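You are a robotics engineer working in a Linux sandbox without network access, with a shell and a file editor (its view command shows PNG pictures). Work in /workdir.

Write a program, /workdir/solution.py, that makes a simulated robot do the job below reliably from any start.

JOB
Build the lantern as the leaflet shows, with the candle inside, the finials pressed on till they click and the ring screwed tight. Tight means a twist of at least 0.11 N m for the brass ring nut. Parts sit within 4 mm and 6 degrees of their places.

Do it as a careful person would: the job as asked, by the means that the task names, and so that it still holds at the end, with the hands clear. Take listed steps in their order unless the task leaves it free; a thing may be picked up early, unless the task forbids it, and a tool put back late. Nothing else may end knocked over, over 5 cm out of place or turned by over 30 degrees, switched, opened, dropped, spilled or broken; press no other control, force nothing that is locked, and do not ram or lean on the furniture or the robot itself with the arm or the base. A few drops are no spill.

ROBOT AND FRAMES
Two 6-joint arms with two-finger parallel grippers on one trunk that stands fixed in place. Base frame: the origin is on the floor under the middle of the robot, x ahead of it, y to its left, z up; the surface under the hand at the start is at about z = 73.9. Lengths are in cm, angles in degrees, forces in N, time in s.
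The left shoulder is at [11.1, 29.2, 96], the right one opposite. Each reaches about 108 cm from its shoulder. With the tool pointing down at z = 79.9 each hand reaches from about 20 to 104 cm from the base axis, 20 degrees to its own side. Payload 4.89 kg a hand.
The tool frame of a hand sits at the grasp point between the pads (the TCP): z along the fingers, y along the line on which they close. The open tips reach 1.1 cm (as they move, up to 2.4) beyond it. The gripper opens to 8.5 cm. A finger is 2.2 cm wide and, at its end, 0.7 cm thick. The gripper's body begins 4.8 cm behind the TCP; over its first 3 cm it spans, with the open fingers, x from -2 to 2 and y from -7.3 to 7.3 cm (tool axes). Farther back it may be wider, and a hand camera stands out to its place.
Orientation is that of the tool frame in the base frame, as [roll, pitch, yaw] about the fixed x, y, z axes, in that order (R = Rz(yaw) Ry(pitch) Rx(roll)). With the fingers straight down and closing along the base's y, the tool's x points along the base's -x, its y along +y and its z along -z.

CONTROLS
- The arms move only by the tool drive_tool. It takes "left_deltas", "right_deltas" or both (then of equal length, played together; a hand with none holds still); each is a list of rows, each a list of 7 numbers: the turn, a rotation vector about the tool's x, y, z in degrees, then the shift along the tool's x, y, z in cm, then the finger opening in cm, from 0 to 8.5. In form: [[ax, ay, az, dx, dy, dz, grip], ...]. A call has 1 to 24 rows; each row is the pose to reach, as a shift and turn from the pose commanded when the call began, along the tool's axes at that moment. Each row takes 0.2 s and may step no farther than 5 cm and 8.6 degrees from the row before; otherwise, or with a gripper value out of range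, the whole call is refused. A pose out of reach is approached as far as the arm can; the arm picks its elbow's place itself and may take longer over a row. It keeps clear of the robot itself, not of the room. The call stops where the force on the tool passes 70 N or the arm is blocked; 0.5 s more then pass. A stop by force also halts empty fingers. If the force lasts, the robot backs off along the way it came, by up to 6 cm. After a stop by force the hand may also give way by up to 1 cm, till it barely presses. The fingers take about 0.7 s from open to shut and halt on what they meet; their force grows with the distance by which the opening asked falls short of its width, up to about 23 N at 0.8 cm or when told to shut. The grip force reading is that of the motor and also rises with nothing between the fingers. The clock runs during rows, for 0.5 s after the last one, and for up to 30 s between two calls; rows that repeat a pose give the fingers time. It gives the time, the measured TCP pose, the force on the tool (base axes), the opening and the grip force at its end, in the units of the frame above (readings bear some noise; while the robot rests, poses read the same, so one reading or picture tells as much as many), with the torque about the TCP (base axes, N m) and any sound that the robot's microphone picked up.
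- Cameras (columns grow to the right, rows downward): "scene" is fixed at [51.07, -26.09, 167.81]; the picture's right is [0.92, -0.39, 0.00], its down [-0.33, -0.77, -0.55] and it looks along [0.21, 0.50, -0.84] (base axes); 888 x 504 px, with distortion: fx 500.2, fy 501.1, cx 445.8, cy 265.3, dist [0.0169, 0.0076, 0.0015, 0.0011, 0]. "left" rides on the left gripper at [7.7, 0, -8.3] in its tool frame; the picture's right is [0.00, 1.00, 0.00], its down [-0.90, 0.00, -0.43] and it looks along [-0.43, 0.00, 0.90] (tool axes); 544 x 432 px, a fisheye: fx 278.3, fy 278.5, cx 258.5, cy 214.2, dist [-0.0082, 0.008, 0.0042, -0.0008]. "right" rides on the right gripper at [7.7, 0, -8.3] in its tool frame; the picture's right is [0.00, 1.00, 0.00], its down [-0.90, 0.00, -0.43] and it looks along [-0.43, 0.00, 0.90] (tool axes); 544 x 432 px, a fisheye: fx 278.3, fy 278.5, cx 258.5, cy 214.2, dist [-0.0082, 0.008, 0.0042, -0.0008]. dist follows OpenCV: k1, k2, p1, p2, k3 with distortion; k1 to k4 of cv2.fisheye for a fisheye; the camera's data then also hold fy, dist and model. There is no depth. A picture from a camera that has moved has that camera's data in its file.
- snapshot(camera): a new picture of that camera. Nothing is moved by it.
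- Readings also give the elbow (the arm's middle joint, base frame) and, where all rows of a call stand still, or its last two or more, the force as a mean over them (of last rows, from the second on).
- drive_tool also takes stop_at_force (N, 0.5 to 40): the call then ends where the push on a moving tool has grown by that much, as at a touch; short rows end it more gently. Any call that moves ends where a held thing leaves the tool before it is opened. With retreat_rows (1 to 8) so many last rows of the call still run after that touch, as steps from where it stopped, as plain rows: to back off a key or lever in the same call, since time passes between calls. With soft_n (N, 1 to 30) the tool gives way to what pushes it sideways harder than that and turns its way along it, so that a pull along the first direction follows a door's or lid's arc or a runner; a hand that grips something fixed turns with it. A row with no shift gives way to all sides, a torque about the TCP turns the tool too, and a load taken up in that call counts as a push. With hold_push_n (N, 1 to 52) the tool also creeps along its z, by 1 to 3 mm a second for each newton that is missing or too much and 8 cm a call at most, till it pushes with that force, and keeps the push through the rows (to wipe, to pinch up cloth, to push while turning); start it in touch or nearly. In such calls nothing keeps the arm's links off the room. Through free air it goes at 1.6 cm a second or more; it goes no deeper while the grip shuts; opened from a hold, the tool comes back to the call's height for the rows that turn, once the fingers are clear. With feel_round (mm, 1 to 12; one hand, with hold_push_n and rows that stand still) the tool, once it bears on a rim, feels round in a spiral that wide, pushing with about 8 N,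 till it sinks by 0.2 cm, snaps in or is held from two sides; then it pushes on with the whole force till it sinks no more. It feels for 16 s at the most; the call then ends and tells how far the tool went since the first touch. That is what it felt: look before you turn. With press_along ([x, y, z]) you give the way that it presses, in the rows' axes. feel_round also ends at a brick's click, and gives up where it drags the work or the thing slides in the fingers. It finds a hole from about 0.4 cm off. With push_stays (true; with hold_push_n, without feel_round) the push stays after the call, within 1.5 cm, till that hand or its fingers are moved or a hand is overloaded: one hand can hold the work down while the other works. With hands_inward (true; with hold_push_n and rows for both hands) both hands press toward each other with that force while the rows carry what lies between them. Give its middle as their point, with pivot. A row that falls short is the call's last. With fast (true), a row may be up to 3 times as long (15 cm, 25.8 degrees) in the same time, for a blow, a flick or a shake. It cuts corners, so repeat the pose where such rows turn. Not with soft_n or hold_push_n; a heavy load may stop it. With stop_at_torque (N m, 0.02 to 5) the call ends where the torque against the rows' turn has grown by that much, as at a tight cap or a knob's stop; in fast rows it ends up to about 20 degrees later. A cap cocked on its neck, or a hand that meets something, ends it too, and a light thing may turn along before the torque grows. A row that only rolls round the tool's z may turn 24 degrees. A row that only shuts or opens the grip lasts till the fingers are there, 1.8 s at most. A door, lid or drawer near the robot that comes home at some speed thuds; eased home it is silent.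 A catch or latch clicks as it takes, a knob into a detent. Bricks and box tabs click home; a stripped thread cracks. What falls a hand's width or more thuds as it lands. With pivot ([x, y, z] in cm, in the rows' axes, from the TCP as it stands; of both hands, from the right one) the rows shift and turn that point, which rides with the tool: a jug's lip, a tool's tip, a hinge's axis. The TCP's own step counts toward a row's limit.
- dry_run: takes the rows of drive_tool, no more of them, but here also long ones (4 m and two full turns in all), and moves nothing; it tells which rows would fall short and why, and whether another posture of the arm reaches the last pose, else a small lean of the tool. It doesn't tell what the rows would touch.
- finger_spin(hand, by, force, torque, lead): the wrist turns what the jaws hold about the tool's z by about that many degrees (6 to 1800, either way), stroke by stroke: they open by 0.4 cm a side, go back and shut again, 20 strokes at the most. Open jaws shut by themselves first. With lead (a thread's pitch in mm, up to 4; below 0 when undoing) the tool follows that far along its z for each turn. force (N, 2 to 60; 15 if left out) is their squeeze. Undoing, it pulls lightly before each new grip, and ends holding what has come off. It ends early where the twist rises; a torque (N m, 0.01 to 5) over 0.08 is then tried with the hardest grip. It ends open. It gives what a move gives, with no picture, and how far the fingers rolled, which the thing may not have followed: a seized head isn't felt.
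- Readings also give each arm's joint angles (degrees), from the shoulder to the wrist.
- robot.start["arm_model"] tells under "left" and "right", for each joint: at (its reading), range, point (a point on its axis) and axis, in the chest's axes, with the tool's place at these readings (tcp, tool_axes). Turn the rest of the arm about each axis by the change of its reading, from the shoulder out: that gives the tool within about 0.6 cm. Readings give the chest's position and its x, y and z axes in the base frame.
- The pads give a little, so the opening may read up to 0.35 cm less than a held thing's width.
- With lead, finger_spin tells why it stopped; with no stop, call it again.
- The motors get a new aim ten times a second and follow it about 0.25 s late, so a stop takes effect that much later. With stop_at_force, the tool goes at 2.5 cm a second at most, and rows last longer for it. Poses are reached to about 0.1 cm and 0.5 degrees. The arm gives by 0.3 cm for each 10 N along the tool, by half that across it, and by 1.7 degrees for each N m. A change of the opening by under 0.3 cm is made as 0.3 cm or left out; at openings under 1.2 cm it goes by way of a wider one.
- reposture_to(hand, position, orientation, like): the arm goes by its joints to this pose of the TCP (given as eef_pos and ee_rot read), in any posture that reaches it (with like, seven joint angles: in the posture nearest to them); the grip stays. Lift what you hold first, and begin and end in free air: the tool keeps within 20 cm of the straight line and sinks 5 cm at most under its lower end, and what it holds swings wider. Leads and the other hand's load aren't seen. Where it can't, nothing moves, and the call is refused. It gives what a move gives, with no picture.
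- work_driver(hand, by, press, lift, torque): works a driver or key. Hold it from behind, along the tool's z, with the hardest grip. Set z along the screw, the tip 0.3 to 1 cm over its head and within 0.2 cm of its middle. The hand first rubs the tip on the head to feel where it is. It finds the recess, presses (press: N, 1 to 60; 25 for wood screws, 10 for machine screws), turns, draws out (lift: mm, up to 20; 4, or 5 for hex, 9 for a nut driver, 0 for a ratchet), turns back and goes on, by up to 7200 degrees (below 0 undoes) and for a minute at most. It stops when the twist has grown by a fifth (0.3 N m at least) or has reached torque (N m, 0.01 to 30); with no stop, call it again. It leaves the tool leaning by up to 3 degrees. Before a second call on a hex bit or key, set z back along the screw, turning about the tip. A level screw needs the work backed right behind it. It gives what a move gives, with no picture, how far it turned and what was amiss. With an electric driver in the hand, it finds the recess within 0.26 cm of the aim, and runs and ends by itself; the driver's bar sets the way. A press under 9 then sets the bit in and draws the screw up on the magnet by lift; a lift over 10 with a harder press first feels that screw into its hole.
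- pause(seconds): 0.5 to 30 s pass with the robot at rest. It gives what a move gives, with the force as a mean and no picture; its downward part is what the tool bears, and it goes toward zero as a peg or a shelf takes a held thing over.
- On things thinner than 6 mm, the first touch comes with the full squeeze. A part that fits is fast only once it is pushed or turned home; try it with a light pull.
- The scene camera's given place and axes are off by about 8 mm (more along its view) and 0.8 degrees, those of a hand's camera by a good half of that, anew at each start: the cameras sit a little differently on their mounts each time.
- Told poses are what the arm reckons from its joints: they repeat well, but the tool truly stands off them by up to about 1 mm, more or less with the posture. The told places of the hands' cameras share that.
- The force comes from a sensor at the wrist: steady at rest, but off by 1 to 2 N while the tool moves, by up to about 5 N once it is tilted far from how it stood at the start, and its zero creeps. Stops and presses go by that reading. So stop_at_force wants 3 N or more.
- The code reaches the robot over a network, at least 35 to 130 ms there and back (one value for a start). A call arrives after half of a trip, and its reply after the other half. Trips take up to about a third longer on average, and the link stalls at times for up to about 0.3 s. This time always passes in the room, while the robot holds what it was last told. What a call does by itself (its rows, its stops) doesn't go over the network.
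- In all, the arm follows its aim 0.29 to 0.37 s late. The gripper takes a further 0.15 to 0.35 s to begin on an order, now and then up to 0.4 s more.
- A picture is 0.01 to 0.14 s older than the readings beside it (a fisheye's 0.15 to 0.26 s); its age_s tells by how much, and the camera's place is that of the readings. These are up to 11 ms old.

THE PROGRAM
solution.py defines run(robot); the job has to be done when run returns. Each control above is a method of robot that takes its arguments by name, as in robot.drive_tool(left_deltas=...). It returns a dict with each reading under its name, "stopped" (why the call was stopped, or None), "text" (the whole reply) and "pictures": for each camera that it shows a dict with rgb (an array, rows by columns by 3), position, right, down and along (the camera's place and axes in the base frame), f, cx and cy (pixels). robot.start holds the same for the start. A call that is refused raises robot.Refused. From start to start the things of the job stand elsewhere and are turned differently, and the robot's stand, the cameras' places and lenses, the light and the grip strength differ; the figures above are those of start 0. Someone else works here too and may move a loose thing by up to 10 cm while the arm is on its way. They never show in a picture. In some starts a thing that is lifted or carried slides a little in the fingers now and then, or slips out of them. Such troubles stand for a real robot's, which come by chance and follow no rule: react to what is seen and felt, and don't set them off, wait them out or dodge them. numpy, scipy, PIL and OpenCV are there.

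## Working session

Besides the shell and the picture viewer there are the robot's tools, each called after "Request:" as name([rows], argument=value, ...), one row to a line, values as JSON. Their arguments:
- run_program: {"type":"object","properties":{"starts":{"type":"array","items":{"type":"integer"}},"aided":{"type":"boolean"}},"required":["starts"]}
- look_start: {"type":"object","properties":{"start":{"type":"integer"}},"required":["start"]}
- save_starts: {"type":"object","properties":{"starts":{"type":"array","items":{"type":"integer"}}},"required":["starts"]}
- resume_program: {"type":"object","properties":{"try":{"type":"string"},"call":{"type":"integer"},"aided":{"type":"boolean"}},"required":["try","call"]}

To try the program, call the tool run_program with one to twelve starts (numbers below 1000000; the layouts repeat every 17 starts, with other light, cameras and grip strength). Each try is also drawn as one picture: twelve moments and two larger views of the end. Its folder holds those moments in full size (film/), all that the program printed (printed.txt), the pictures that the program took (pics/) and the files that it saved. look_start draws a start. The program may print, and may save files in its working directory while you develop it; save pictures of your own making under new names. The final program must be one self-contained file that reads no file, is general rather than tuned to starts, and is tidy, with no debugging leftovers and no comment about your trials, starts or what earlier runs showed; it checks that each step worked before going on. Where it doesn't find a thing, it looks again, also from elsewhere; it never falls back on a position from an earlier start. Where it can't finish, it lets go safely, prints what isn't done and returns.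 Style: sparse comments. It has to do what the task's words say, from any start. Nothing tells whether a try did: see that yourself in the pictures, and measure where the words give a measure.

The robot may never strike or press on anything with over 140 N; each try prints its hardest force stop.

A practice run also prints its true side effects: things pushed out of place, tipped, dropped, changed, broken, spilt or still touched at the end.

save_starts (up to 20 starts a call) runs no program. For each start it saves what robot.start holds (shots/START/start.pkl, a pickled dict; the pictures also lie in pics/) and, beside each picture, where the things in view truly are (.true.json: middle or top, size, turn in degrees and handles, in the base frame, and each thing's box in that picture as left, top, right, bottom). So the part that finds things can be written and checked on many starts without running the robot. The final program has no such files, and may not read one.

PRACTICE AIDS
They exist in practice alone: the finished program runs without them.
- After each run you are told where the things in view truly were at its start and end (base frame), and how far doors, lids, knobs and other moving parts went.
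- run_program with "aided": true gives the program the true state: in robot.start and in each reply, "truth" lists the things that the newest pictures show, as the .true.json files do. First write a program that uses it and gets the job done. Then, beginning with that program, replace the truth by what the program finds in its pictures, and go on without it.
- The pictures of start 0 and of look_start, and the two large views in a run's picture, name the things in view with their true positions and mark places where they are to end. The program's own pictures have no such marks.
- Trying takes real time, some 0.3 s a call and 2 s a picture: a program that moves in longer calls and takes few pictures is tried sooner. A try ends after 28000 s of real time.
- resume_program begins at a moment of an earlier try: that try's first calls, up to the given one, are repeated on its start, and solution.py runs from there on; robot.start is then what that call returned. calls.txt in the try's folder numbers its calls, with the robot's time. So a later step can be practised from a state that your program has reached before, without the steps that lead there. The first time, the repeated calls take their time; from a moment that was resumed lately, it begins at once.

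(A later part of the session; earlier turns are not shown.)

View /workdir/v/a.png

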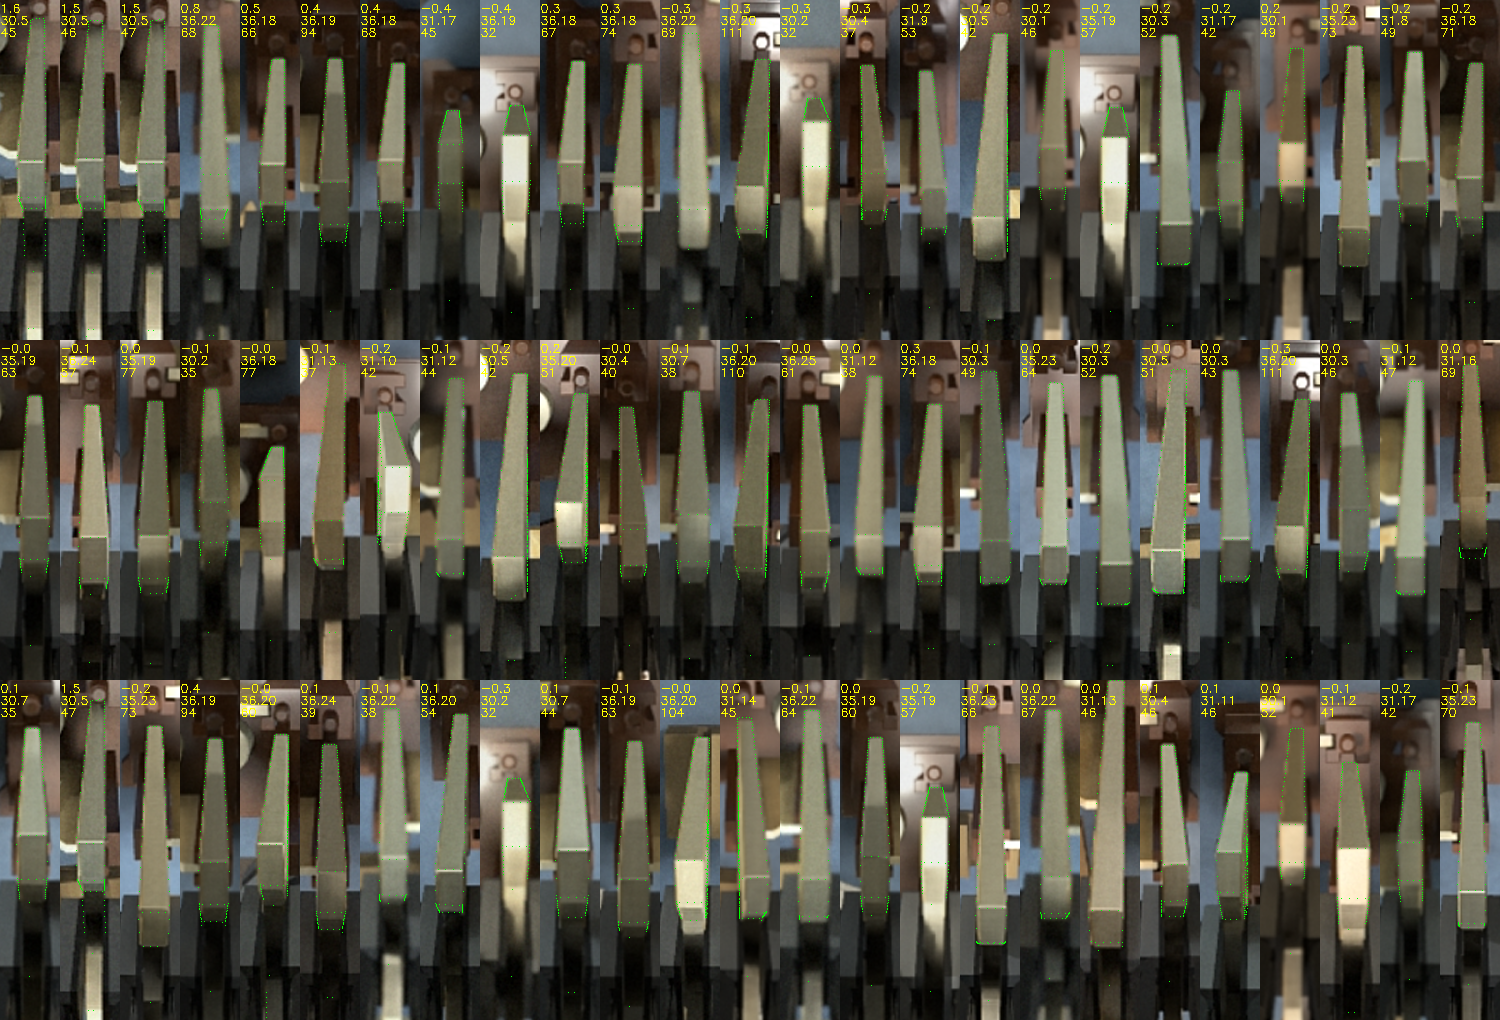

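```bash
cd /workdir && wc -l src/*.py && cat src/a_geometry.py src/b_arm.py src/c_parts.py
```

```text
   246 src/a_geometry.py
   145 src/b_arm.py
   120 src/c_parts.py
   262 src/d_vision.py
   236 src/e_chart.py
    98 src/f_plan.py
   275 src/g_moves.py
   250 src/h_scout.py
   375 src/i_build.py
  2007 total
"""Builds the keyhole lantern. Lengths are in cm, angles in degrees, poses are 4x4 matrices."""
import collections
import contextlib
import functools
import itertools

import cv2
import numpy as np
from scipy import ndimage
from scipy.sparse.csgraph import dijkstra
from scipy.spatial import ConvexHull
from scipy.spatial.transform import Rotation

HANDS = ("left", "right")
UP = np.array([0.0, 0.0, 1.0])
DOWN = np.diag([-1.0, 1.0, -1.0, 1.0])


class Failed(Exception):
    """A step did not work."""


# ---------------------------------------------------------------- geometry

def norm(v):
    return np.linalg.norm(v, axis=-1)


def unit(v):
    v = np.asarray(v, float)
    return v / np.maximum(norm(v), 1e-9)[..., None]


def shift(x=0.0, y=0.0, z=0.0):
    T = np.eye(4)
    T[:3, 3] = x, y, z
    return T


def turn(x=0.0, y=0.0, z=0.0):
    T = np.eye(4)
    T[:3, :3] = cv2.Rodrigues(np.radians([x, y, z]))[0]
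    return T


def turns(axis, degrees):
    """A stack of turns about x, y or z."""
    a, i, j = np.radians(degrees), (axis + 1) % 3, (axis + 2) % 3
    T = np.tile(np.eye(4), np.shape(a) + (1, 1))
    T[..., i, i], T[..., i, j], T[..., j, i], T[..., j, j] = np.cos(a), -np.sin(a), np.sin(a), np.cos(a)
    return T


def turn_of(T):
    return Rotation.from_matrix(T[:3, :3]).as_rotvec(degrees=True)


def inv(T):
    out = np.eye(4)
    out[:3, :3] = T[:3, :3].T
    out[:3, 3] = -T[:3, 3] @ T[:3, :3]
    return out


def apply(T, points):
    return np.asarray(points, float) @ T[:3, :3].T + T[:3, 3]


def placed(T, position):
    out = T.copy()
    out[:3, 3] = position
    return out


def bearing(v):
    return np.degrees(np.arctan2(v[1], v[0]))


def angle(a, b):
    return np.degrees(np.arccos(np.clip((unit(a) * unit(b)).sum(-1), -1, 1)))


def wrap(a, period=360.0):
    return (a + period / 2) % period - period / 2


def gap(A, B):
    """Distance and angle between two poses."""
    cosine = ((A[..., :3, :3] * B[..., :3, :3]).sum((-1, -2)) - 1) / 2
    return norm(A[..., :3, 3] - B[..., :3, 3]), np.degrees(np.arccos(np.clip(cosine, -1, 1)))


def between(A, B, step, swing):
    """Poses on the straight way from A (left out) to B."""
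    move, spin = B[:3, 3] - A[:3, 3], turn_of(inv(A) @ B)
    n = int(np.ceil(max(norm(move) / step, norm(spin) / swing, 1)))
    return [placed(A @ turn(*spin * k / n), A[:3, 3] + move * k / n) for k in range(1, n + 1)]


def block(x, y, z):
    """Corners of a box; each side is a (low, high) pair or a half width."""
    return np.array(list(itertools.product(*[s if np.ndim(s) else (-s, s) for s in (x, y, z)])), float)


def lathe(*profile, sides=32):
    a = np.arange(sides) * 2 * np.pi / sides
    return np.vstack([np.c_[r * np.cos(a), r * np.sin(a), np.full(sides, z)] for r, z in profile])


def slab(outline, half):
    """A plate in the x-z plane from the right half of its outline."""
    return np.array([(s * x, y, z) for x, z in outline for s in (-1, 1) for y in (-half, half)], float)


class Boxes:
    """Boxes, each with a rounded padding; poses may be stacked in front."""

    def __init__(self, poses, halves, pads):
        self.poses, self.halves, self.pads = poses, halves, pads

    @staticmethod
    def around(clouds, pad=0.0):
        low, high = np.array([c.min(0) for c in clouds]), np.array([c.max(0) for c in clouds])
        return Boxes(np.array([shift(*c) for c in (low + high) / 2]), (high - low) / 2, np.zeros(len(low)) + pad)

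    def at(self, T, pad=0.0):
        return Boxes(T[..., None, :, :] @ self.poses, self.halves, self.pads + pad)

    def __add__(self, other):
        return Boxes(np.concatenate([self.poses, other.poses], axis=-3),
                     np.vstack([self.halves, other.halves]), np.r_[self.pads, other.pads])

    def clearance(self, fixed, far=3.0):
        """For each entry of the stack, the room left to the fixed boxes."""
        axes, out = fixed.poses[:, :3, :3], np.full(len(self.poses), far)
        local = self.poses[..., :3, 3] @ np.hstack(axes) - np.einsum("mi,mij->mj", fixed.poses[:, :3, 3], axes).ravel()
        outside = np.maximum(abs(local.reshape(*local.shape[:2], len(axes), 3)) - fixed.halves, 0)
        bound = (norm(self.halves) + self.pads)[:, None] + fixed.pads + far
        n, i, j = np.nonzero(np.einsum("...i,...i", outside, outside) < bound ** 2)
        room = separation(self.poses[n, i], self.halves[i], fixed.poses[j], fixed.halves[j])
        np.minimum.at(out, n, room - self.pads[i] - fixed.pads[j])
        return out


def separation(A, a, B, b):
    """A close lower bound on the distances between pairs of boxes."""
    axes = A[:, :3, :3].transpose(0, 2, 1) @ B[:, :3, :3]
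    centre = near = np.einsum("ni,nij->nj", A[:, :3, 3] - B[:, :3, 3], B[:, :3, :3])
    for _ in range(3):
        inside = np.clip(np.einsum("nij,nj->ni", axes, np.clip(near, -b, b) - centre), -a, a)
        near = centre + np.einsum("ni,nij->nj", inside, axes)
    ways = [axes, axes * 0 + np.eye(3), (near - np.clip(near, -b, b))[:, None]] + [np.cross(axes, e) for e in np.eye(3)]
    ways = unit(np.concatenate(ways, axis=1) + 1e-7)
    spans = (abs(ways) * b[..., None, :]).sum(-1) + (abs(ways @ axes.transpose(0, 2, 1)) * a[..., None, :]).sum(-1)
    return (abs(np.einsum("nki,ni->nk", ways, centre)) - spans).max(1)


class Convex:
    def __init__(self, corners):
        self.hull = ConvexHull(corners)
        self.corners = self.hull.points[self.hull.vertices]
        first = np.unique(self.hull.equations.round(4) + 0.0, axis=0, return_index=True)[1]
        self.normals, self.offsets = self.hull.equations[first, :3], self.hull.equations[first, 3]
        self.low, self.high = self.corners.min(0), self.corners.max(0)
        self.centre, self.radius = (self.low + self.high) / 2, norm(self.high - self.low) / 2

    def distance(self, points):
        return (points @ self.normals.T + self.offsets).max(-1)

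    def crossing(self, eye, rays):
        """The stretch (0 to 1) of each ray that lies inside."""
        rate = rays @ self.normals.T + 1e-12
        t = -(self.normals @ eye + self.offsets) / rate
        return np.where(rate < 0, t, 0).max(1, initial=0), np.where(rate > 0, t, 1).min(1, initial=1)

    def edges(self):
        hull = self.hull
        for i, (face, others) in enumerate(zip(hull.simplices, hull.neighbors)):
            for k, j in enumerate(others):
                m, n = hull.equations[i, :3], hull.equations[j, :3]
                if i < j and m @ n < 0.99999:
                    yield hull.points[face[k - 1]], hull.points[face[k - 2]], m, n


class Shape:
    """Convex solids less convex cuts."""

    def __init__(self, solids, cuts=()):
        self.solids, self.cuts = [Convex(c) for c in solids], [Convex(c) for c in cuts]
        self.corners = np.vstack([s.corners for s in self.solids])
        low, high = self.corners.min(0), self.corners.max(0)
        self.centre, self.radius = (low + high) / 2, norm(high - low) / 2
        self.boxes = Boxes.around([s.corners for s in self.solids] if len(solids) < 12 else [self.corners])

    def distance(self, points):
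        d = np.min([s.distance(points) for s in self.solids], axis=0)
        return np.max([d] + [-c.distance(points) for c in self.cuts], axis=0)

    def entry(self, eye, points):
        """The share of the way from the eye to each point at which it meets the shape; 1 if it doesn't."""
        rays = points - eye
        length, share = norm(rays), np.ones(len(points))

        def passing(body):
            along = np.clip(rays @ (body.centre - eye) / length ** 2, 0, 1)
            return norm(eye + rays * along[:, None] - body.centre) < body.radius

        for solid in self.solids if passing(self).any() else ():
            if len(near := np.flatnonzero(passing(solid))):
                enter, leave = solid.crossing(eye, rays[near])
                inside = leave - enter
                for cut in self.cuts:
                    a, b = cut.crossing(eye, rays[near])
                    inside -= np.maximum(np.minimum(b, leave) - np.maximum(a, enter), 0)
                share[near] = np.minimum(share[near], np.where(inside * length[near] > 0.04, enter, 1))
        return share

    def inner(self):
        points = np.random.default_rng(0).uniform(self.corners.min(0), self.corners.max(0), (3000, 3))
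        return points[self.distance(points) < 0][:200]

    def edge_samples(self):
        rows = []
        for piece in self.solids + self.cuts:
            for a, b, m, n in piece.edges():
                length = norm(b - a)
                count = int(np.ceil(length / np.clip(length / 12, 0.15, 0.4)))
                rows += [(a + (b - a) * (k + 0.5) / count, (b - a) / count, m, n) for k in range(count)]
        points, steps, m, n = map(np.array, zip(*rows))
        a = (np.arange(36)[:, None, None] + 0.37) * np.pi / 18
        around = points + 0.02 * (np.cos(a) * m + np.sin(a) * np.cross(unit(steps), m))
        filled = np.mean([self.distance(ring) < 0 for ring in around], axis=0)
        sharp = (m * n).sum(1) < 0.885
        keep = (filled > 0.1) & (filled < 0.9) & np.where(sharp, abs(filled - 0.5) > 0.07, filled < 0.55)
        return points[keep], steps[keep], m[keep], n[keep], sharp[keep]

    def outline(self, eye):
        """Points and steps along the creases and contours that show from the eye, the solid to their right."""
        points, steps, m, n, sharp = self.edge_samples
        rays = points - eye
        use = np.flatnonzero(sharp | ((rays * m).sum(1) * (rays * n).sum(1) < 0))
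        use = use[self.entry(eye, points[use]) == 1]
        sense = np.where((np.cross(steps[use], rays[use]) * (m + n)[use]).sum(1) > 0, 1, -1)
        return points[use], steps[use] * sense[:, None]


# ---------------------------------------------------------------- the robot's build

MIRROR = {"left": np.diag([1.0, -1.0, 1.0, 1.0]), "right": np.eye(4)}
SHOULDER = np.array([6.0, -42.0, 96.0])
UPPER_ARM, FOREARM, WRIST, WRIST_OFFSET, HAND_LENGTH = 42.5, 39.2, 10.0, 13.4, 24.2
JOINT_LOW = np.array([-100, -50, 14, -55, 17, -171])
JOINT_HIGH = np.array([54, 108, 124, 255, 163, 171])
WIDE_OPEN = 8.5
LINKS = (Boxes.around([block(0, (13.8, 13.8), (8, UPPER_ARM))], 6.5),
         Boxes.around([block(0, (-0.5, 15.5), 0), block(0, (0.7, 0.7), (0, FOREARM))], (7.0, 5.5)),
         Boxes.around([block(1.3, (-3, 6), 1.3), block(1.3, (12.1, 14.7), 3.3)], 4.0))
HAND_BODY = (Boxes.around([block(1.3, 1.3, (-28, -11)), block((-5.6, -3), 1.7, (-12.2, -8.3)),
                           block((3, 7.5), 0.6, (-12.6, -9.8))], (3.7, 0.5, 0.5))
             + Boxes.around([block(1.35, 1.35, 1.35)], 0.6).at(shift(8.07, 0, -10.03) @ turn(y=-25.5)))


def joints_for(hand, poses):
    """Joint angles for a stack of tool poses; nan where the arm can't take the pose."""
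    T = MIRROR[hand] @ poses @ MIRROR[hand]
    wrist = T[..., :3, 3] - HAND_LENGTH * T[..., :3, 2] - SHOULDER
    with np.errstate(invalid="ignore"):
        out = np.sqrt(norm(wrist[..., :2]) ** 2 - WRIST_OFFSET ** 2)
        pan = np.arctan2(wrist[..., 1], wrist[..., 0]) - np.arctan2(WRIST_OFFSET, out)
        M = turns(2, -np.degrees(pan)) @ T @ DOWN
        pitch, sway = np.arctan2(M[..., 0, 2], M[..., 2, 2]), np.arcsin(M[..., 1, 2])
        out, high = out - WRIST * np.cos(pitch), wrist[..., 2] + WRIST * np.sin(pitch)
        elbow = np.arccos((out ** 2 + high ** 2 - UPPER_ARM ** 2 - FOREARM ** 2) / (2 * UPPER_ARM * FOREARM))
    lift = np.arctan2(out, high) - np.arctan2(FOREARM * np.sin(elbow), UPPER_ARM + FOREARM * np.cos(elbow))
    q = np.degrees(np.stack([pan, lift, elbow, lift + elbow - pitch, np.pi / 2 + sway,
                             -np.arctan2(M[..., 1, 0], M[..., 1, 1])], axis=-1))
    return np.where(((q >= JOINT_LOW) & (q <= JOINT_HIGH)).all(-1, keepdims=True), q, np.nan)


def link_frames(hand, q):
    """Upper arm, forearm, wrist (as of a right arm, mirrored for the left) and tool."""
    upper = shift(*SHOULDER) @ turns(2, q[..., 0]) @ turns(1, q[..., 1])
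    fore = upper @ shift(z=UPPER_ARM) @ turns(1, q[..., 2])
    wrist = fore @ shift(z=FOREARM) @ turns(1, 90 - q[..., 3])
    tool = (wrist @ (shift(0, WRIST_OFFSET, WRIST) @ turn(y=-90)) @ turns(0, 90 - q[..., 4]) @ turns(2, -q[..., 5])
            @ (DOWN @ shift(z=HAND_LENGTH) @ MIRROR[hand]))
    return [MIRROR[hand] @ frame for frame in (upper, fore, wrist, tool)]


def tool_at(hand, q):
    return link_frames(hand, q)[3]


def fingertip(opening):
    """How far the fingers reach beyond the TCP."""
    return np.interp(opening, (2.5, 3.8, 5.0, 7.0, 8.5), (2.4, 2.3, 2.13, 1.68, 1.1))


@functools.cache
def fingers(width, opening):
    """The room that the fingers take between two openings."""
    solids = [block(2.0, 3.8, (-9.3, -4.8))]
    for half, thick, back, front in ((1.1, 0.7, 0.6, 0.0), (1.1, 1.3, 3.9, 0.6), (1.4, 3.1, 5.3, 3.8)):
        swept = np.vstack([block(half, (w / 2, w / 2 + thick), (fingertip(w) - back, fingertip(w) - front))
                           for w in (width, opening)])
        solids += [swept, swept * [1, -1, 1]]
    knuckle = np.vstack([block(2.0, (1.0, 6.7 + opening / 10), (-9.3, -5.0))]
                        + [block(2.0, (w / 2 + 0.2, w / 2 + 3.3), (-5.0, fingertip(w) - 4.3)) for w in (width, opening)])
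    return Shape(solids + [knuckle, knuckle * [1, -1, 1]])


def arm_boxes(hand, q):
    """The arm down to the hand's body, and the room between that body and its own forearm."""
    upper, fore, wrist, body = (boxes.at(frame) for boxes, frame in zip(LINKS + (HAND_BODY,), link_frames(hand, q)))
    room = np.min([separation(body.poses[:, k], body.halves[k], fore.poses[:, 1], fore.halves[1]) - body.pads[k]
                   for k in (0, 3)], axis=0)
    return upper + fore + wrist + body, room - fore.pads[1]


class Dropped(Failed):
    """The held part left the fingers."""


class Arms:
    def __init__(self, robot):
        self.robot, self.reply = robot, robot.start
        self.grip = {hand: min(self.width(hand), WIDE_OPEN) for hand in HANDS}
        self.heard = ""

    def read(self, hand, name):
        return np.array(self.reply[f"{hand}_{name}"], float)

    def width(self, hand):
        return float(self.read(hand, "grip_width"))

    def joints(self, hand):
        return np.delete(self.read(hand, "joint angles"), 2)

    def tool(self, hand):
        roll, pitch, yaw = self.read(hand, "ee_rot")
        return shift(*self.read(hand, "eef_pos")) @ turn(z=yaw) @ turn(y=pitch) @ turn(x=roll)

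    def call(self, control, **arguments):
        try:
            self.reply = getattr(self.robot, control)(**arguments)
        except self.robot.Refused as refusal:
            raise Failed(f"a move was refused: {refusal}") from None
        self.heard += str(self.reply.get("heard", ""))

    def drive(self, hand, poses, rest=0, **options):
        """Takes the tool through the poses; tells why it stopped early, if it did."""
        poses = list(poses) + [poses[-1]] * rest
        size = int(np.ceil(len(poses) / np.ceil(len(poses) / 23)))
        for first in range(0, len(poses), size):
            here, part = self.tool(hand), poses[first:first + size]
            steps = [inv(here) @ T for T in between(here, part[0], 4.9, 8.5) + part[1:]]
            rows = [[*turn_of(T).tolist(), *T[:3, 3].tolist(), float(self.grip[hand])] for T in steps]
            self.call("drive_tool", **{f"{hand}_deltas": rows}, **options)
            stopped = self.reply["stopped"] or ""
            if "left the tool" in stopped:
                raise Dropped("a part slipped out of the fingers")
            if "blocked" in stopped or "limit" in stopped or any("out of reach" in key for key in self.reply):
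                raise Failed(f"the {hand} arm did not get there: {stopped or 'out of reach'}")
            if stopped:
                return stopped
        return None

    def line(self, hand, goal, step=2.0, **options):
        return self.drive(hand, between(self.tool(hand), goal, step, 8.0), **options)

    def follow(self, hand, route, rest=0):
        """Goes by the joints from corner to corner of a route, easing at each."""
        poses = []
        for a, b in zip(route, route[1:]):
            share = np.linspace(0, 1, 61)
            tools = tool_at(hand, a + share[:, None] * (b - a))
            length, swing = gap(tools[1:], tools[:-1])
            effort = np.r_[0, np.cumsum(np.maximum(length / 4.7, swing / 8.2))]
            if effort[-1] > 0.02:
                steps = np.cumsum([0.5] + [1] * int(effort[-1]) + [0.4, 0.1])
                share = np.interp(steps / steps[-1] * effort[-1], effort, share)
                poses += list(tool_at(hand, a + share[:, None] * (b - a)))
        if poses:
            self.drive(hand, poses, rest)

    def jaws(self, hand, opening):
        self.grip[hand] = opening
        self.drive(hand, [self.tool(hand)], rest=1)
        return self.width(hand)


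# ---------------------------------------------------------------- the kit

QUARTERS = turns(2, np.arange(4) * 90.0)
HALVES = QUARTERS[::2]
ALL_ROUND = turns(2, np.arange(24) * 15.0)
AS_IS = QUARTERS[:1]


def four(corners):
    return [apply(T, corners) for T in QUARTERS]


def hoop(radius, wire, height, pieces=20):
    section = apply(shift(x=radius), lathe((wire, 0), sides=14))
    cuts = [apply(shift(z=height) @ turn(y=360 * k / pieces), section) for k in range(pieces + 1)]
    return [np.vstack(pair) for pair in zip(cuts, cuts[1:])]


class Kind:
    """A sort of thing: its shape, the turns that leave it the same, how else it can lie and its seats on the base.

    It enters a seat from the height fit, and the hand brings it down to the height proud."""

    def __init__(self, name, colour, solids, cuts=(), twins=AS_IS, lying=(), seats=(), fit=0.0, proud=0.0):
        self.name, self.colour, self.shape = name, colour, Shape(solids, cuts)
        self.twins, self.seats, self.fit, self.proud = twins, list(seats), fit, proud
        self.rests = [shift(z=-apply(T, self.shape.corners)[:, 2].min()) @ T for T in (np.eye(4), *lying)]


BASE = Kind("base", "dark", [block(7.2, 7.2, (0, 1)), block(6.2, 6.2, (1, 2.4))],
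            four(block(0.68, 0.68, (1, 2.4)) + [4.4, 4.4, 0]) + [lathe((2.04, 1), (2.04, 2.4))]
            + [apply(T @ shift(z=0.5) @ turn(z=90) @ turn(x=90), slab([(5, 7.2), (4.2, 6.5)], 0.5)) for T in HALVES],
            twins=QUARTERS)
CANDLE = Kind("candle", "white", [lathe((1.7, 0), (1.9, 0.2), (1.9, 3.8)),
                                  lathe((0.25, 3.8), (0.38, 4.4), (0.05, 5.6), sides=16)],
              twins=ALL_ROUND, lying=[turn(x=90)], seats=[shift(z=1.0)], fit=1.4)
POST = Kind("post", "dark", [np.vstack([block(0.45, 0.45, (0, 0.2)), block(0.6, 0.6, (0.2, 1.3))]),
                             block(1.1, 1.1, (1.3, 12.5)), lathe((0.4, 12.5), (0.4, 14.25), (0.28, 14.4), sides=20)],
            [block((0.6, 1.1), 0.4, (1.3, 12.5)), block(0.4, (0.6, 1.1), (1.3, 12.5))],
            lying=turn(x=90) @ QUARTERS, seats=QUARTERS @ shift(-4.4, -4.4, 1.1), fit=1.3)
PANEL = Kind("panel", "pale", [slab([(3.5, 0), (3.7, 0.2), (3.7, 11)], 0.3)],
             [slab([(2.7, 11), (1.3, 9.8)], 0.3), slab([(1.45, 4.2), (1.75, 3.8), (1.3, 3.1), (0, 2.4)], 0.3),
              slab([(0, 7.9), (0.9, 7.5), (1.55, 6.8), (1.75, 5.8), (1.45, 4.2)], 0.3)],
             twins=HALVES, lying=[turn(x=90)], seats=QUARTERS @ shift(0, 4.4, 2.4), fit=11.2)
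FRAME = Kind("top frame", "dark", [block(6, 6, (0, 1))],
             [block(2.93, 2.93, (0, 1))] + four(lathe((0.51, 0), (0.51, 1), sides=24) + [4.4, 4.4, 0]),
             twins=QUARTERS, seats=[shift(z=13.6)], fit=1.9)
FINIAL = Kind("finial", "pale", [lathe((0.99, 0), (1.05, 0.12), (1.05, 1.2), (0.61, 2.0), (0.1, 2.68))],
              [lathe((0.48, 0), (0.4, 1.0), sides=20)],
              twins=ALL_ROUND, lying=[turn(x=113.5), turn(x=90)], seats=QUARTERS @ shift(4.4, 4.4, 14.6), fit=0.9, proud=0.4)
ROOF = Kind("roof", "pale", [block(2.8, 2.8, (0, 0.7)),
                             np.vstack([block(3.4, 3.4, (0.7, 1.2)), block(1.2, 1.2, (1.2, 3.6))]),
                             block(1.2, 1.2, (3.6, 5.1)), lathe((0.3, 5.1), (0.3, 6.1), sides=16)],
            twins=QUARTERS, lying=[turn(x=119.4)], seats=[shift(z=13.9)], fit=0.7)
RING = Kind("ring nut", "brass", [lathe((1.2, 0), (0.5, 1.8))] + hoop(1.4, 0.28, 2.9),
            twins=HALVES, lying=[turn(x=100.8)], seats=[shift(z=19.0)], fit=1.0, proud=0.87)
POST_RACK = Kind("post rack", "oak", [block(2.5, 11, (0, 1.8))], twins=HALVES,
                 seats=[shift(0, y, 0.5) for y in (-8.4, -2.8, 2.8, 8.4)])
PANEL_RACK = Kind("panel rack", "oak", [block(3, 9, (0, 2.6))], twins=HALVES,
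                  seats=[shift(0, y, 0.6) for y in (-6.9, -2.3, 2.3, 6.9)])
LEAFLET = Kind("leaflet", "white", [apply(turn(y=29), block((0, 0.2), 21, (0, 29.7)))])
LEAFLET.shape.boxes = Boxes.around([block((0, 20), 21, (0, 30))], 0.7).at(turn(y=29))
# Logarithms of red over green and of green over blue, against the table's colour.
HUES = {"dark": (0.9, 0.65), "pale": (0.57, 1.0), "brass": (0.64, 1.35), "white": (0.34, 0.5)}
# Turns end for end that leave a part looking much the same.
REVERSED = {POST: shift(z=13.8) @ turn(z=90) @ turn(x=180), PANEL: shift(z=11) @ DOWN, FRAME: shift(z=1) @ DOWN}
ROUND = (CANDLE, FINIAL, RING)
RACKS = {POST_RACK: POST, PANEL_RACK: PANEL}
STEPS = (CANDLE, POST, PANEL, FRAME, FINIAL, ROOF, RING)


class Thing:
    def __init__(self, kind, pose):
        self.kind, self.pose = kind, pose

    @property
    def centre(self):
        return apply(self.pose, self.kind.shape.centre)

    @property
    def boxes(self):
        return self.kind.shape.boxes.at(self.pose)

    @property
    def ridges(self):
        return apply(self.pose, self.kind.shape.edge_samples[0])

    @property
    def upset(self):
        """Whether it rests otherwise than such things do when laid out."""
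        return abs(self.pose[2, 2] - self.kind.rests[self.kind in (FINIAL, RING)][2, 2]) > 0.2

    @property
    def tilted(self):
        return self.kind not in ROUND and self.pose[2, 2] < 0.99

    def level(self, table):
        """Lays it on the table if it nearly rests there, and tells whether it does."""
        rest = max((rest @ twin for rest in self.kind.rests for twin in self.kind.twins), key=lambda T: T[2, :3] @ self.pose[2, :3])
        foot, corners = self.pose @ inv(rest), self.kind.shape.corners
        pose = shift(*foot[:2, 3], table.height) @ turn(z=bearing(foot[:3, 0])) @ rest
        if rests := norm(apply(pose, corners) - apply(self.pose, corners)).max() < 0.4:
            self.pose = pose
        return rests

    def backed(self, tools, distance):
        """Tool poses drawn back from it: straight up, or along the fingers if it is tilted."""
        return tools @ shift(z=-distance) if self.tilted else shift(z=distance) @ tools

    def distance(self, points):
        return self.kind.shape.distance(apply(inv(self.pose), points))

    def entry(self, eye, points):
        back = inv(self.pose)
        return self.kind.shape.entry(apply(back, eye), apply(back, points))

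    def hides(self, eye, points):
        return self.entry(eye, points) < 1
```

```bash
cd /workdir && cat src/i_build.py
```

```text
# ---------------------------------------------------------------- building

BEARERS = {FRAME: POST, FINIAL: FRAME, ROOF: FRAME, RING: ROOF}
PECKS = [radius * np.array([np.cos(a), np.sin(a)]) for radius, count in ((0, 2), (0.13, 4), (0.26, 8))
         for a in (np.arange(count) / count + 0.25) * 2 * np.pi]
# A panel finds its grooves one corner after the other, then sways to shake itself in.
THREADING = [shift(x, y, z) @ turn(y=tilt) for x, y, z, tilt in (
    (0, 0, 1, 6), (-0.45, 0, 0.8, 6), (-0.45, 0, 0.4, 6), (-0.45, 0, 0, 6), (-0.45, 0, 0, 6), (0, 0, 0, 6),
    (0.45, 0, 0, 6), (0.45, 0, 0, 6), (0.45, 0, -0.4, 3), (0.45, 0, -0.8, 0), (0, 0, -1, 0), (0, 0.2, -1, 0),
    (0, 0.45, -1, 0), (0, 0.45, -1, 0), (0, 0.15, -1, 0), (0, -0.15, -1, 0), (0, -0.45, -1, 0), (0, -0.45, -1, 0),
    (0, 0, -1, 0), (0, 0, -1.5, 0))]
TIGHT = 0.21  # N m
PITCH = 1.2  # mm


class Builder(Scout):
    def __init__(self, robot):
        super().__init__(robot)
        self.origin = self.grasp = None
        self.fastened, self.pressed = [], []

    def check_group(self, view, group):
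        """Measures the lantern or a rack with all that it holds."""
        play, others = Play(group, [0.5, 0.5, 0.05, 0, 0, 3]), self.bench.near(group[0].centre, 20)
        if max(fit([view], [thing for thing in group if thing in others], [play], others, (8, 5, 3, 2))) < 0.5:
            raise Lost(f"the {group[0].kind.name} is not where it was")

    def check_place(self, view, part):
        """Measures a loose part from close by."""
        spot = Spot([view], part.centre, self.bench.near(part.centre, 15, part))
        racks = [group for group in self.bench.groups() if part in group[1:]]
        if racks:
            self.check_group(view, racks[0])
            fit([view], [part], [Play([part], [0.15, 0.15, 0, 0.5, 0.5, 4], part.pose)], spot.others)
            merit = 1
        else:
            place = shift(*part.centre[:2], self.bench.table.height)
            rivals = [pose for rest in range(3) for pose in resting(FINIAL, rest, place)] if part.kind is FINIAL else []
            guesses = [Thing(part.kind, pose) for pose in [part.pose] + rivals]
            merits = [spot.settle(guess) - 0.06 * (guess is not guesses[0]) - 0.08 * guess.upset for guess in guesses]
            merit, part.pose = max(merits), guesses[np.argmax(merits)].pose
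        if merit < 0.3 or spot.shows_gone(part):
            raise Lost(f"the {part.kind.name} is not where it was")

    def check_grip(self, view, hand):
        """Measures how the part sits in the fingers, where it may have slid."""
        move, tool = self.load[hand], self.tool(hand)
        part, downs = move.part, -np.array([self.grasp[2, :3], tool[2, :3]])
        as_taken, long = inv(self.grasp) @ self.origin, part.kind in RACKS.values()
        part.pose = tool @ as_taken
        others = self.bench.near(part.centre, 10, part)
        if part.kind is PANEL and len(ahead := part.ridges[apply(inv(tool), part.ridges)[:, 0] > 1.8]):
            view.mark(view.open_area, ahead[::3], 1)
            fit([view], [part], [Play([part], [0, 0.06, 0, 0.5, 0, 0.5], tool)], others, (4, 3))
        edges, centred = Edges(view, part, others), inv(tool) @ part.pose
        if long:
            edges.keep_moving(downs @ tool[:3, :3].T)

        def merit(slide):
            part.pose = tool @ shift(*slide @ downs) @ centred
            return support([edges]) - 0.1 * min(abs(slide).sum(), 1)

        steps = np.arange(-0.5, 2.8 if long else 1.5, 0.1)
        merit(max(np.array(list(itertools.product(steps, steps if angle(*downs) > 20 else [0]))), key=merit))
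        play = Play([part], [0.1, 0.06, 0.1] + ([5, 5, 5] if part.kind is FINIAL else [0.5, 1.0, 0.5]), tool @ shift(z=1.8))
        if fit([view], [part], [play], others, (3, 2, 2) if part.kind is POST else (6, 4, 3, 2))[0] < 0.1:
            raise Failed(f"the {part.kind.name} sits askew in the fingers")
        self.load[hand] = move._replace(grip=inv(part.pose) @ tool)

    def check_seat(self, view, seat):
        """Measures the lantern or rack and, by the parts that bear it, a seat in it."""
        group = min(self.bench.groups(), key=lambda group: group[0].distance(np.r_[seat.pose[:2, 3], group[0].centre[2]]))
        self.check_group(view, group + [seat])
        bearers = [part for part in group if part.kind is BEARERS.get(seat.kind) and norm((part.centre - seat.centre)[:2]) < 7]
        if bearers:
            fit([view], bearers, [Play(bearers + [seat], [0.07, 0.07, 0, 0, 0, 0.7])], self.bench.near(seat.centre, 20), (3, 2))

    def feel_grip(self, view, hand, seat):
        """A picture leaves open how far off a held finial is; setting its rim on the pin tells."""
        move = self.load[hand]
        sight, target = unit(move.part.centre - view.eye), seat @ move.grip @ shift(y=0.65)
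        self.line(hand, shift(z=1.0) @ target, 1.0, rest=1)
        early = self.lower(hand, target, 0.7, 0.22, 4)
        if early > -0.6:
            slide = -early * np.r_[sight[:2] * sight[2] / (sight[2] ** 2 + 0.2), 1]
            self.load[hand] = move._replace(grip=move.grip @ shift(*-slide @ target[:3, :3]))

    def holds(self, hand):
        return hand in self.load and self.width(hand) > 0.3

    def rise(self, hand, height):
        """Goes straight up, gently at first, as far as the arm reaches."""
        poses = np.array([shift(z=z) @ self.tool(hand) for z in height * np.linspace(0, 1, 3 + int(height))[1:] ** 1.5])
        if len(poses := poses[np.isfinite(joints_for(hand, poses)[:, 0])]):
            self.drive(hand, poses)

    def lower(self, hand, target, depth, step, force):
        """Goes down toward a depth under the target till something bears; tells how far above the target that is."""
        self.line(hand, shift(z=-depth) @ target, step, stop_at_force=force)
        return self.tool(hand)[2, 3] - target[2, 3]

    def let_go(self, hand, opening, height=HOVER):
        self.jaws(hand, opening)
        self.load.pop(hand, None)
        self.rise(hand, height)

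    def pick(self, move):
        """Takes the part, unless it lies so differently that the move has to be planned anew."""
        hand, part, hold = move.hand, move.part, move.hold
        part.pose = part.pose @ move.twin
        self.grip[hand] = hold.opening
        for _ in range(4):
            planned = part.pose @ move.grip
            self.go(hand, part.backed(planned, HOVER))
            self.check_place(self.snap(hand), part)
            grasp = part.pose @ move.grip
            distance, swing = gap(planned, grasp)
            if distance < 0.5 and swing < 5:
                break
            q = joints_for(hand, np.array([grasp, shift(z=HOVER) @ grasp]))
            if swing > 40 or Space(hand, self.bench.table, self.bench.clutter(part)).room(q, hold.boxes).min() < 0:
                return False
        self.line(hand, part.backed(grasp, HOVER - 1))
        self.line(hand, grasp, 0.5, rest=1, stop_at_force=6)
        if gap(self.tool(hand), grasp)[0] > 0.3 or abs(self.jaws(hand, 0) - hold.width) > 0.2 + min(hold.width / 6, 0.35):
            self.let_go(hand, hold.opening)
            raise Failed(f"the fingers missed the {part.kind.name}")
        self.load[hand], self.origin, self.grasp = move, part.pose, grasp
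        self.rise(hand, HOVER)
        return True

    def put(self, move):
        hand, part, kind = move.hand, move.part, move.part.kind
        if move.seats and kind is RING:
            move = move._replace(goal=wound_back(hand, move.goal @ move.grip) @ inv(move.grip))
        self.go(hand, shift(z=kind.fit + 2.5 if move.seats else HOVER) @ move.goal @ move.grip)
        if not self.holds(hand):
            raise Dropped(f"the {kind.name} slipped out of the fingers")
        if move.seats:
            self.insert(move, kind.fit - kind.proud)
            part.pose = shift(z=-kind.proud) @ part.pose
            if kind is RING:
                self.screw(hand, part)
        elif any(gap(slot, move.goal)[0] < 1 for slot in self.bench.free_slots(kind, part)):
            self.insert(move, 2.0 if kind is PANEL else kind.fit)
        else:
            drop = STANDING_DROP * (kind is RING and move.goal[2, 3] > self.bench.table.height + 1 and move.goal[2, 2] > 0.9)
            self.line(hand, shift(z=HOVER - 1.5) @ move.goal @ move.grip)
            self.lower(hand, move.goal @ move.grip, drop + 0.3, 0.3, 4)
            part.pose = shift(z=-drop) @ move.goal
        self.let_go(hand, move.hold.opening, 7)
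        if part.tilted and not part.level(self.bench.table):
            self.recover(move)
        if move.seats:
            if part not in self.fastened:
                self.confirm(hand, part)
            self.bench.built.append(part)
        if not part.tilted:
            self.find_grooves([])

    def insert(self, move, entry):
        """Lowers the held part into a seat, trying around it where the part catches."""
        hand, kind = move.hand, move.part.kind
        seat, (overshoot, lead_in) = Thing(kind, move.goal), (0.1, 0.12) if kind is FINIAL else (0.3, 0.45)
        for offset in PECKS:
            view = self.snap(hand)
            self.check_grip(view, hand)
            self.check_seat(view, seat)
            if kind is FINIAL:
                self.feel_grip(view, hand, shift(z=entry) @ seat.pose)
            aim, grip = seat.pose @ shift(*offset), self.load[hand].grip
            threading = kind is PANEL and move.seats
            self.line(hand, aim @ shift(z=entry + 0.9 + threading) @ grip, 1.0, rest=1)
            if threading and self.drive(hand, aim @ shift(z=entry) @ THREADING @ grip, stop_at_force=4):
                self.rise(hand, 2.5)
                continue
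            short = self.lower(hand, aim @ grip, overshoot, 0.5 if threading else 0.22, 4)
            for force in (7, 10):
                if 0.2 < short < entry - lead_in:
                    short = self.lower(hand, aim @ grip, overshoot, 0.5, force)
            if short < np.clip(entry - 0.45, 0.25, 0.9):
                move.part.pose = aim
                return
            self.rise(hand, max(entry + 1.5 - short, 1))
        raise Failed(f"the {kind.name} does not go in")

    def confirm(self, hand, part):
        """Sees that the part has stayed in its seat."""
        views, others = [self.snap(hand)], self.bench.near(part.centre, 10, part)
        if not seated(views, part, others):
            views = self.circle(part.centre, 26, 3, upright=35)
            if not seated(views, part, others):
                raise Lost(f"the {part.kind.name} has not stayed in its seat")

    def roll(self, hand, degrees, step, **options):
        steps = np.linspace(0, degrees, 2 + int(abs(degrees) / step))
        return self.drive(hand, self.tool(hand) @ turns(2, np.r_[steps[1] / 3, steps[1:]]), **options)

    def screw(self, hand, ring):
        """Runs the held ring down its stud in half turns, pressing so that the lantern stays put."""
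        start, slack = self.tool(hand), self.read(hand, "torque")[2]

        def rolled():
            return (turn_of(inv(start) @ self.tool(hand))[2] + 20) % 360 - 20

        def gets_tight():
            self.roll(hand, 2, 1, rest=2, hold_push_n=14)
            return self.read(hand, "torque")[2] - slack > TIGHT

        for strokes in range(50):
            if rolled() > 175:
                regrip = placed(start @ turn(z=rolled() - 180), np.r_[start[:2, 3], self.tool(hand)[2, 3]])
                self.jaws(hand, 5.0)
                self.roll(hand, -180, 22)
                self.line(hand, regrip)
                slack = self.read(hand, "torque")[2]
                if abs(self.jaws(hand, 0) - self.load[hand].hold.width) > 0.3:
                    raise Lost("the ring has come off its stud")
            elif self.roll(hand, 180 - rolled(), 9, hold_push_n=10, stop_at_torque=0.07) and any(gets_tight() for _ in range(25)):
                break
        else:
            raise Failed("the ring does not get tight")
        if strokes < 8:
            self.call("finger_spin", hand=hand, by=-1080, lead=-PITCH)
            raise Failed("the ring went on askew")
        self.roll(hand, -4, 1, hold_push_n=3)  # back to the middle of the roof's play
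        ring.pose = ring.pose @ turn(z=-rolled())
        self.fastened.append(ring)

    def press(self, finial):
        """Pushes a finial home with the end of a finger."""
        poses = aimed(leanings((0, 8, 16), 30, 15), [0, 0.35, fingertip(0)], apply(finial.pose, [0, 0, 2.7]))
        options = []
        for hand in HANDS:
            q, above = joints_for(hand, poses), joints_for(hand, shift(z=3) @ poses)
            cost = effort(above, self.joints(hand)) + strain(above) + angle(poses[:, :3, 2], -UP) + 3 * (hand in self.parked)
            best = Space(hand, self.bench.table, self.bench.clutter(finial)).best(q, cost, fingers(0, 0).boxes)
            options += [(cost[k], hand, k) for k in itertools.islice(best, 1)]
        if not options:
            raise Failed("a finial can't be reached from above")
        _, hand, best = min(options)
        self.grip[hand], self.heard, aim = 0, "", Thing(FINIAL, poses[best])
        self.go(hand, shift(z=3) @ aim.pose)
        self.check_seat(self.snap(hand), aim)
        self.line(hand, shift(z=1.5) @ aim.pose)
        level = self.lower(hand, aim.pose, 0.4, 0.2, 5)
        for force in (15, 26, 38, 50) if level < 0.75 else ():
            if "snap" not in self.heard:
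                self.drive(hand, [self.tool(hand)], rest=5, hold_push_n=force)
        borne = abs(self.tool(hand)[2, 3] - aim.pose[2, 3] + 0.15) < 0.25
        self.rise(hand, 3)
        if "snap" not in self.heard and not (borne and finial in self.pressed):
            self.pressed.append(finial)
            raise Failed("a finial did not click")
        self.fastened.append(finial)

    def transfer(self, move):
        if np.isinf(move.cost):
            raise Failed(f"no grip reaches the {move.part.kind.name}")
        try:
            if self.pick(move):
                self.put(move)
        except Failed as trouble:
            print(f"Setback: {trouble}.")
            if not isinstance(trouble, (Lost, Dropped)):
                self.bench.shunned.append(move)
            if self.load or not isinstance(trouble, Blocked):
                self.recover(move)

    def recover(self, move):
        """Frees the hand and looks at what has changed."""
        hand, bench = move.hand, self.bench
        if self.holds(hand):
            with contextlib.suppress(Dropped):
                self.put_back(hand)
        place = move.part.centre
        if hand in self.load:
            place = self.tool(hand)[:3, 3]
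            self.let_go(hand, move.hold.opening, 8)
        views = self.circle(np.r_[place[:2], bench.table.height + 2], 36, 4, upright=24)
        if move.part is not bench.base:
            bench.strike(move.part)
        track(bench, views)
        self.search(views, [move.part.kind, bench.step()])

    def put_back(self, hand):
        move = self.load[hand]
        self.rise(hand, 3)
        grip = move.grip if self.bench.free_slots(move.part.kind) else inv(self.origin) @ self.grasp
        self.put(move._replace(goal=self.origin, grip=grip, seats=False))

    def free_hands(self):
        for hand in HANDS:
            if self.holds(hand):
                with contextlib.suppress(Failed):
                    self.put_back(hand)
            if self.holds(hand):
                with contextlib.suppress(Failed):
                    self.lower(hand, self.tool(hand), self.tool(hand)[2, 3] - self.bench.table.height, 0.4, 4)
            if hand in self.load:
                self.let_go(hand, self.load[hand].hold.opening, 8)

    def undone(self):
        tasks = [f"{len(self.bench.seats(kind))} x {kind.name} to place" for kind in STEPS if self.bench.seats(kind)]
        return tasks + [f"a {part.kind.name} to fasten" for part in self.unfastened()]

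    def unfastened(self):
        return [part for part in self.bench.built if part.kind.proud and part not in self.fastened]

    def advance(self, site):
        """Does the next thing that is left to do."""
        bench = self.bench
        if self.unfastened():
            self.press(self.unfastened()[0])
        elif not bench.built and (move := bench.next_clearing(site)):
            self.transfer(move)
        else:
            self.transfer(bench.next_move(bench.step()))

    def inspect(self):
        """The parts of the finished lantern that don't look right."""
        top = [part for part in self.bench.built if part.kind in BEARERS]
        views = self.circle(top[0].centre, 28, 3, upright=35)
        return [f"the {part.kind.name} to set right" for part in top if not seated(views, part, self.bench.built)]

    def build(self):
        self.survey()
        site, patience, unsure = self.bench.best_site(), 130, False
        while self.undone() and patience > 0:
            patience -= 1
            try:
                if unsure:
                    self.review()
                    site, unsure = site if self.bench.built else self.bench.best_site(), False
                else:
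                    self.advance(site)
            except (Failed, ValueError) as trouble:
                print(f"Setback: {trouble}.")
                patience, unsure = patience - 15, True
                self.free_hands()
        return self.undone() or self.inspect()

    def withdraw(self):
        with contextlib.suppress(Failed):
            self.free_hands()
        for hand in HANDS:
            with contextlib.suppress(Failed):
                self.park(hand)


def seated(views, part, others):
    probe = Thing(part.kind, part.pose)
    merit, = fit(views, [probe], [Play([probe], [0.15, 0.15, 0.15, 1, 1, 3])], others, (5, 3, 2))
    distance, swing = gap(probe.pose, part.pose)
    return merit > 0.4 and distance < 0.45 and swing < 8


def wound_back(hand, tool):
    """The tool rolled back so far that the wrist has more than a half turn ahead."""
    rolls = tool @ turns(2, np.arange(0.0, 360, 5))
    q = joints_for(hand, rolls)[:, 5]
    return rolls[np.nanargmin(abs(q * np.sign(np.nanmedian(np.diff(q))) + 110))]


def run(robot):
    builder = Builder(robot)
    try:
        left = builder.build()
        print(f"Not done: {', '.join(left)}." if left else "The lantern is built.")
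    except Failed as trouble:
        print(f"The lantern is not finished: {trouble}.")
    finally:
        builder.withdraw()
```

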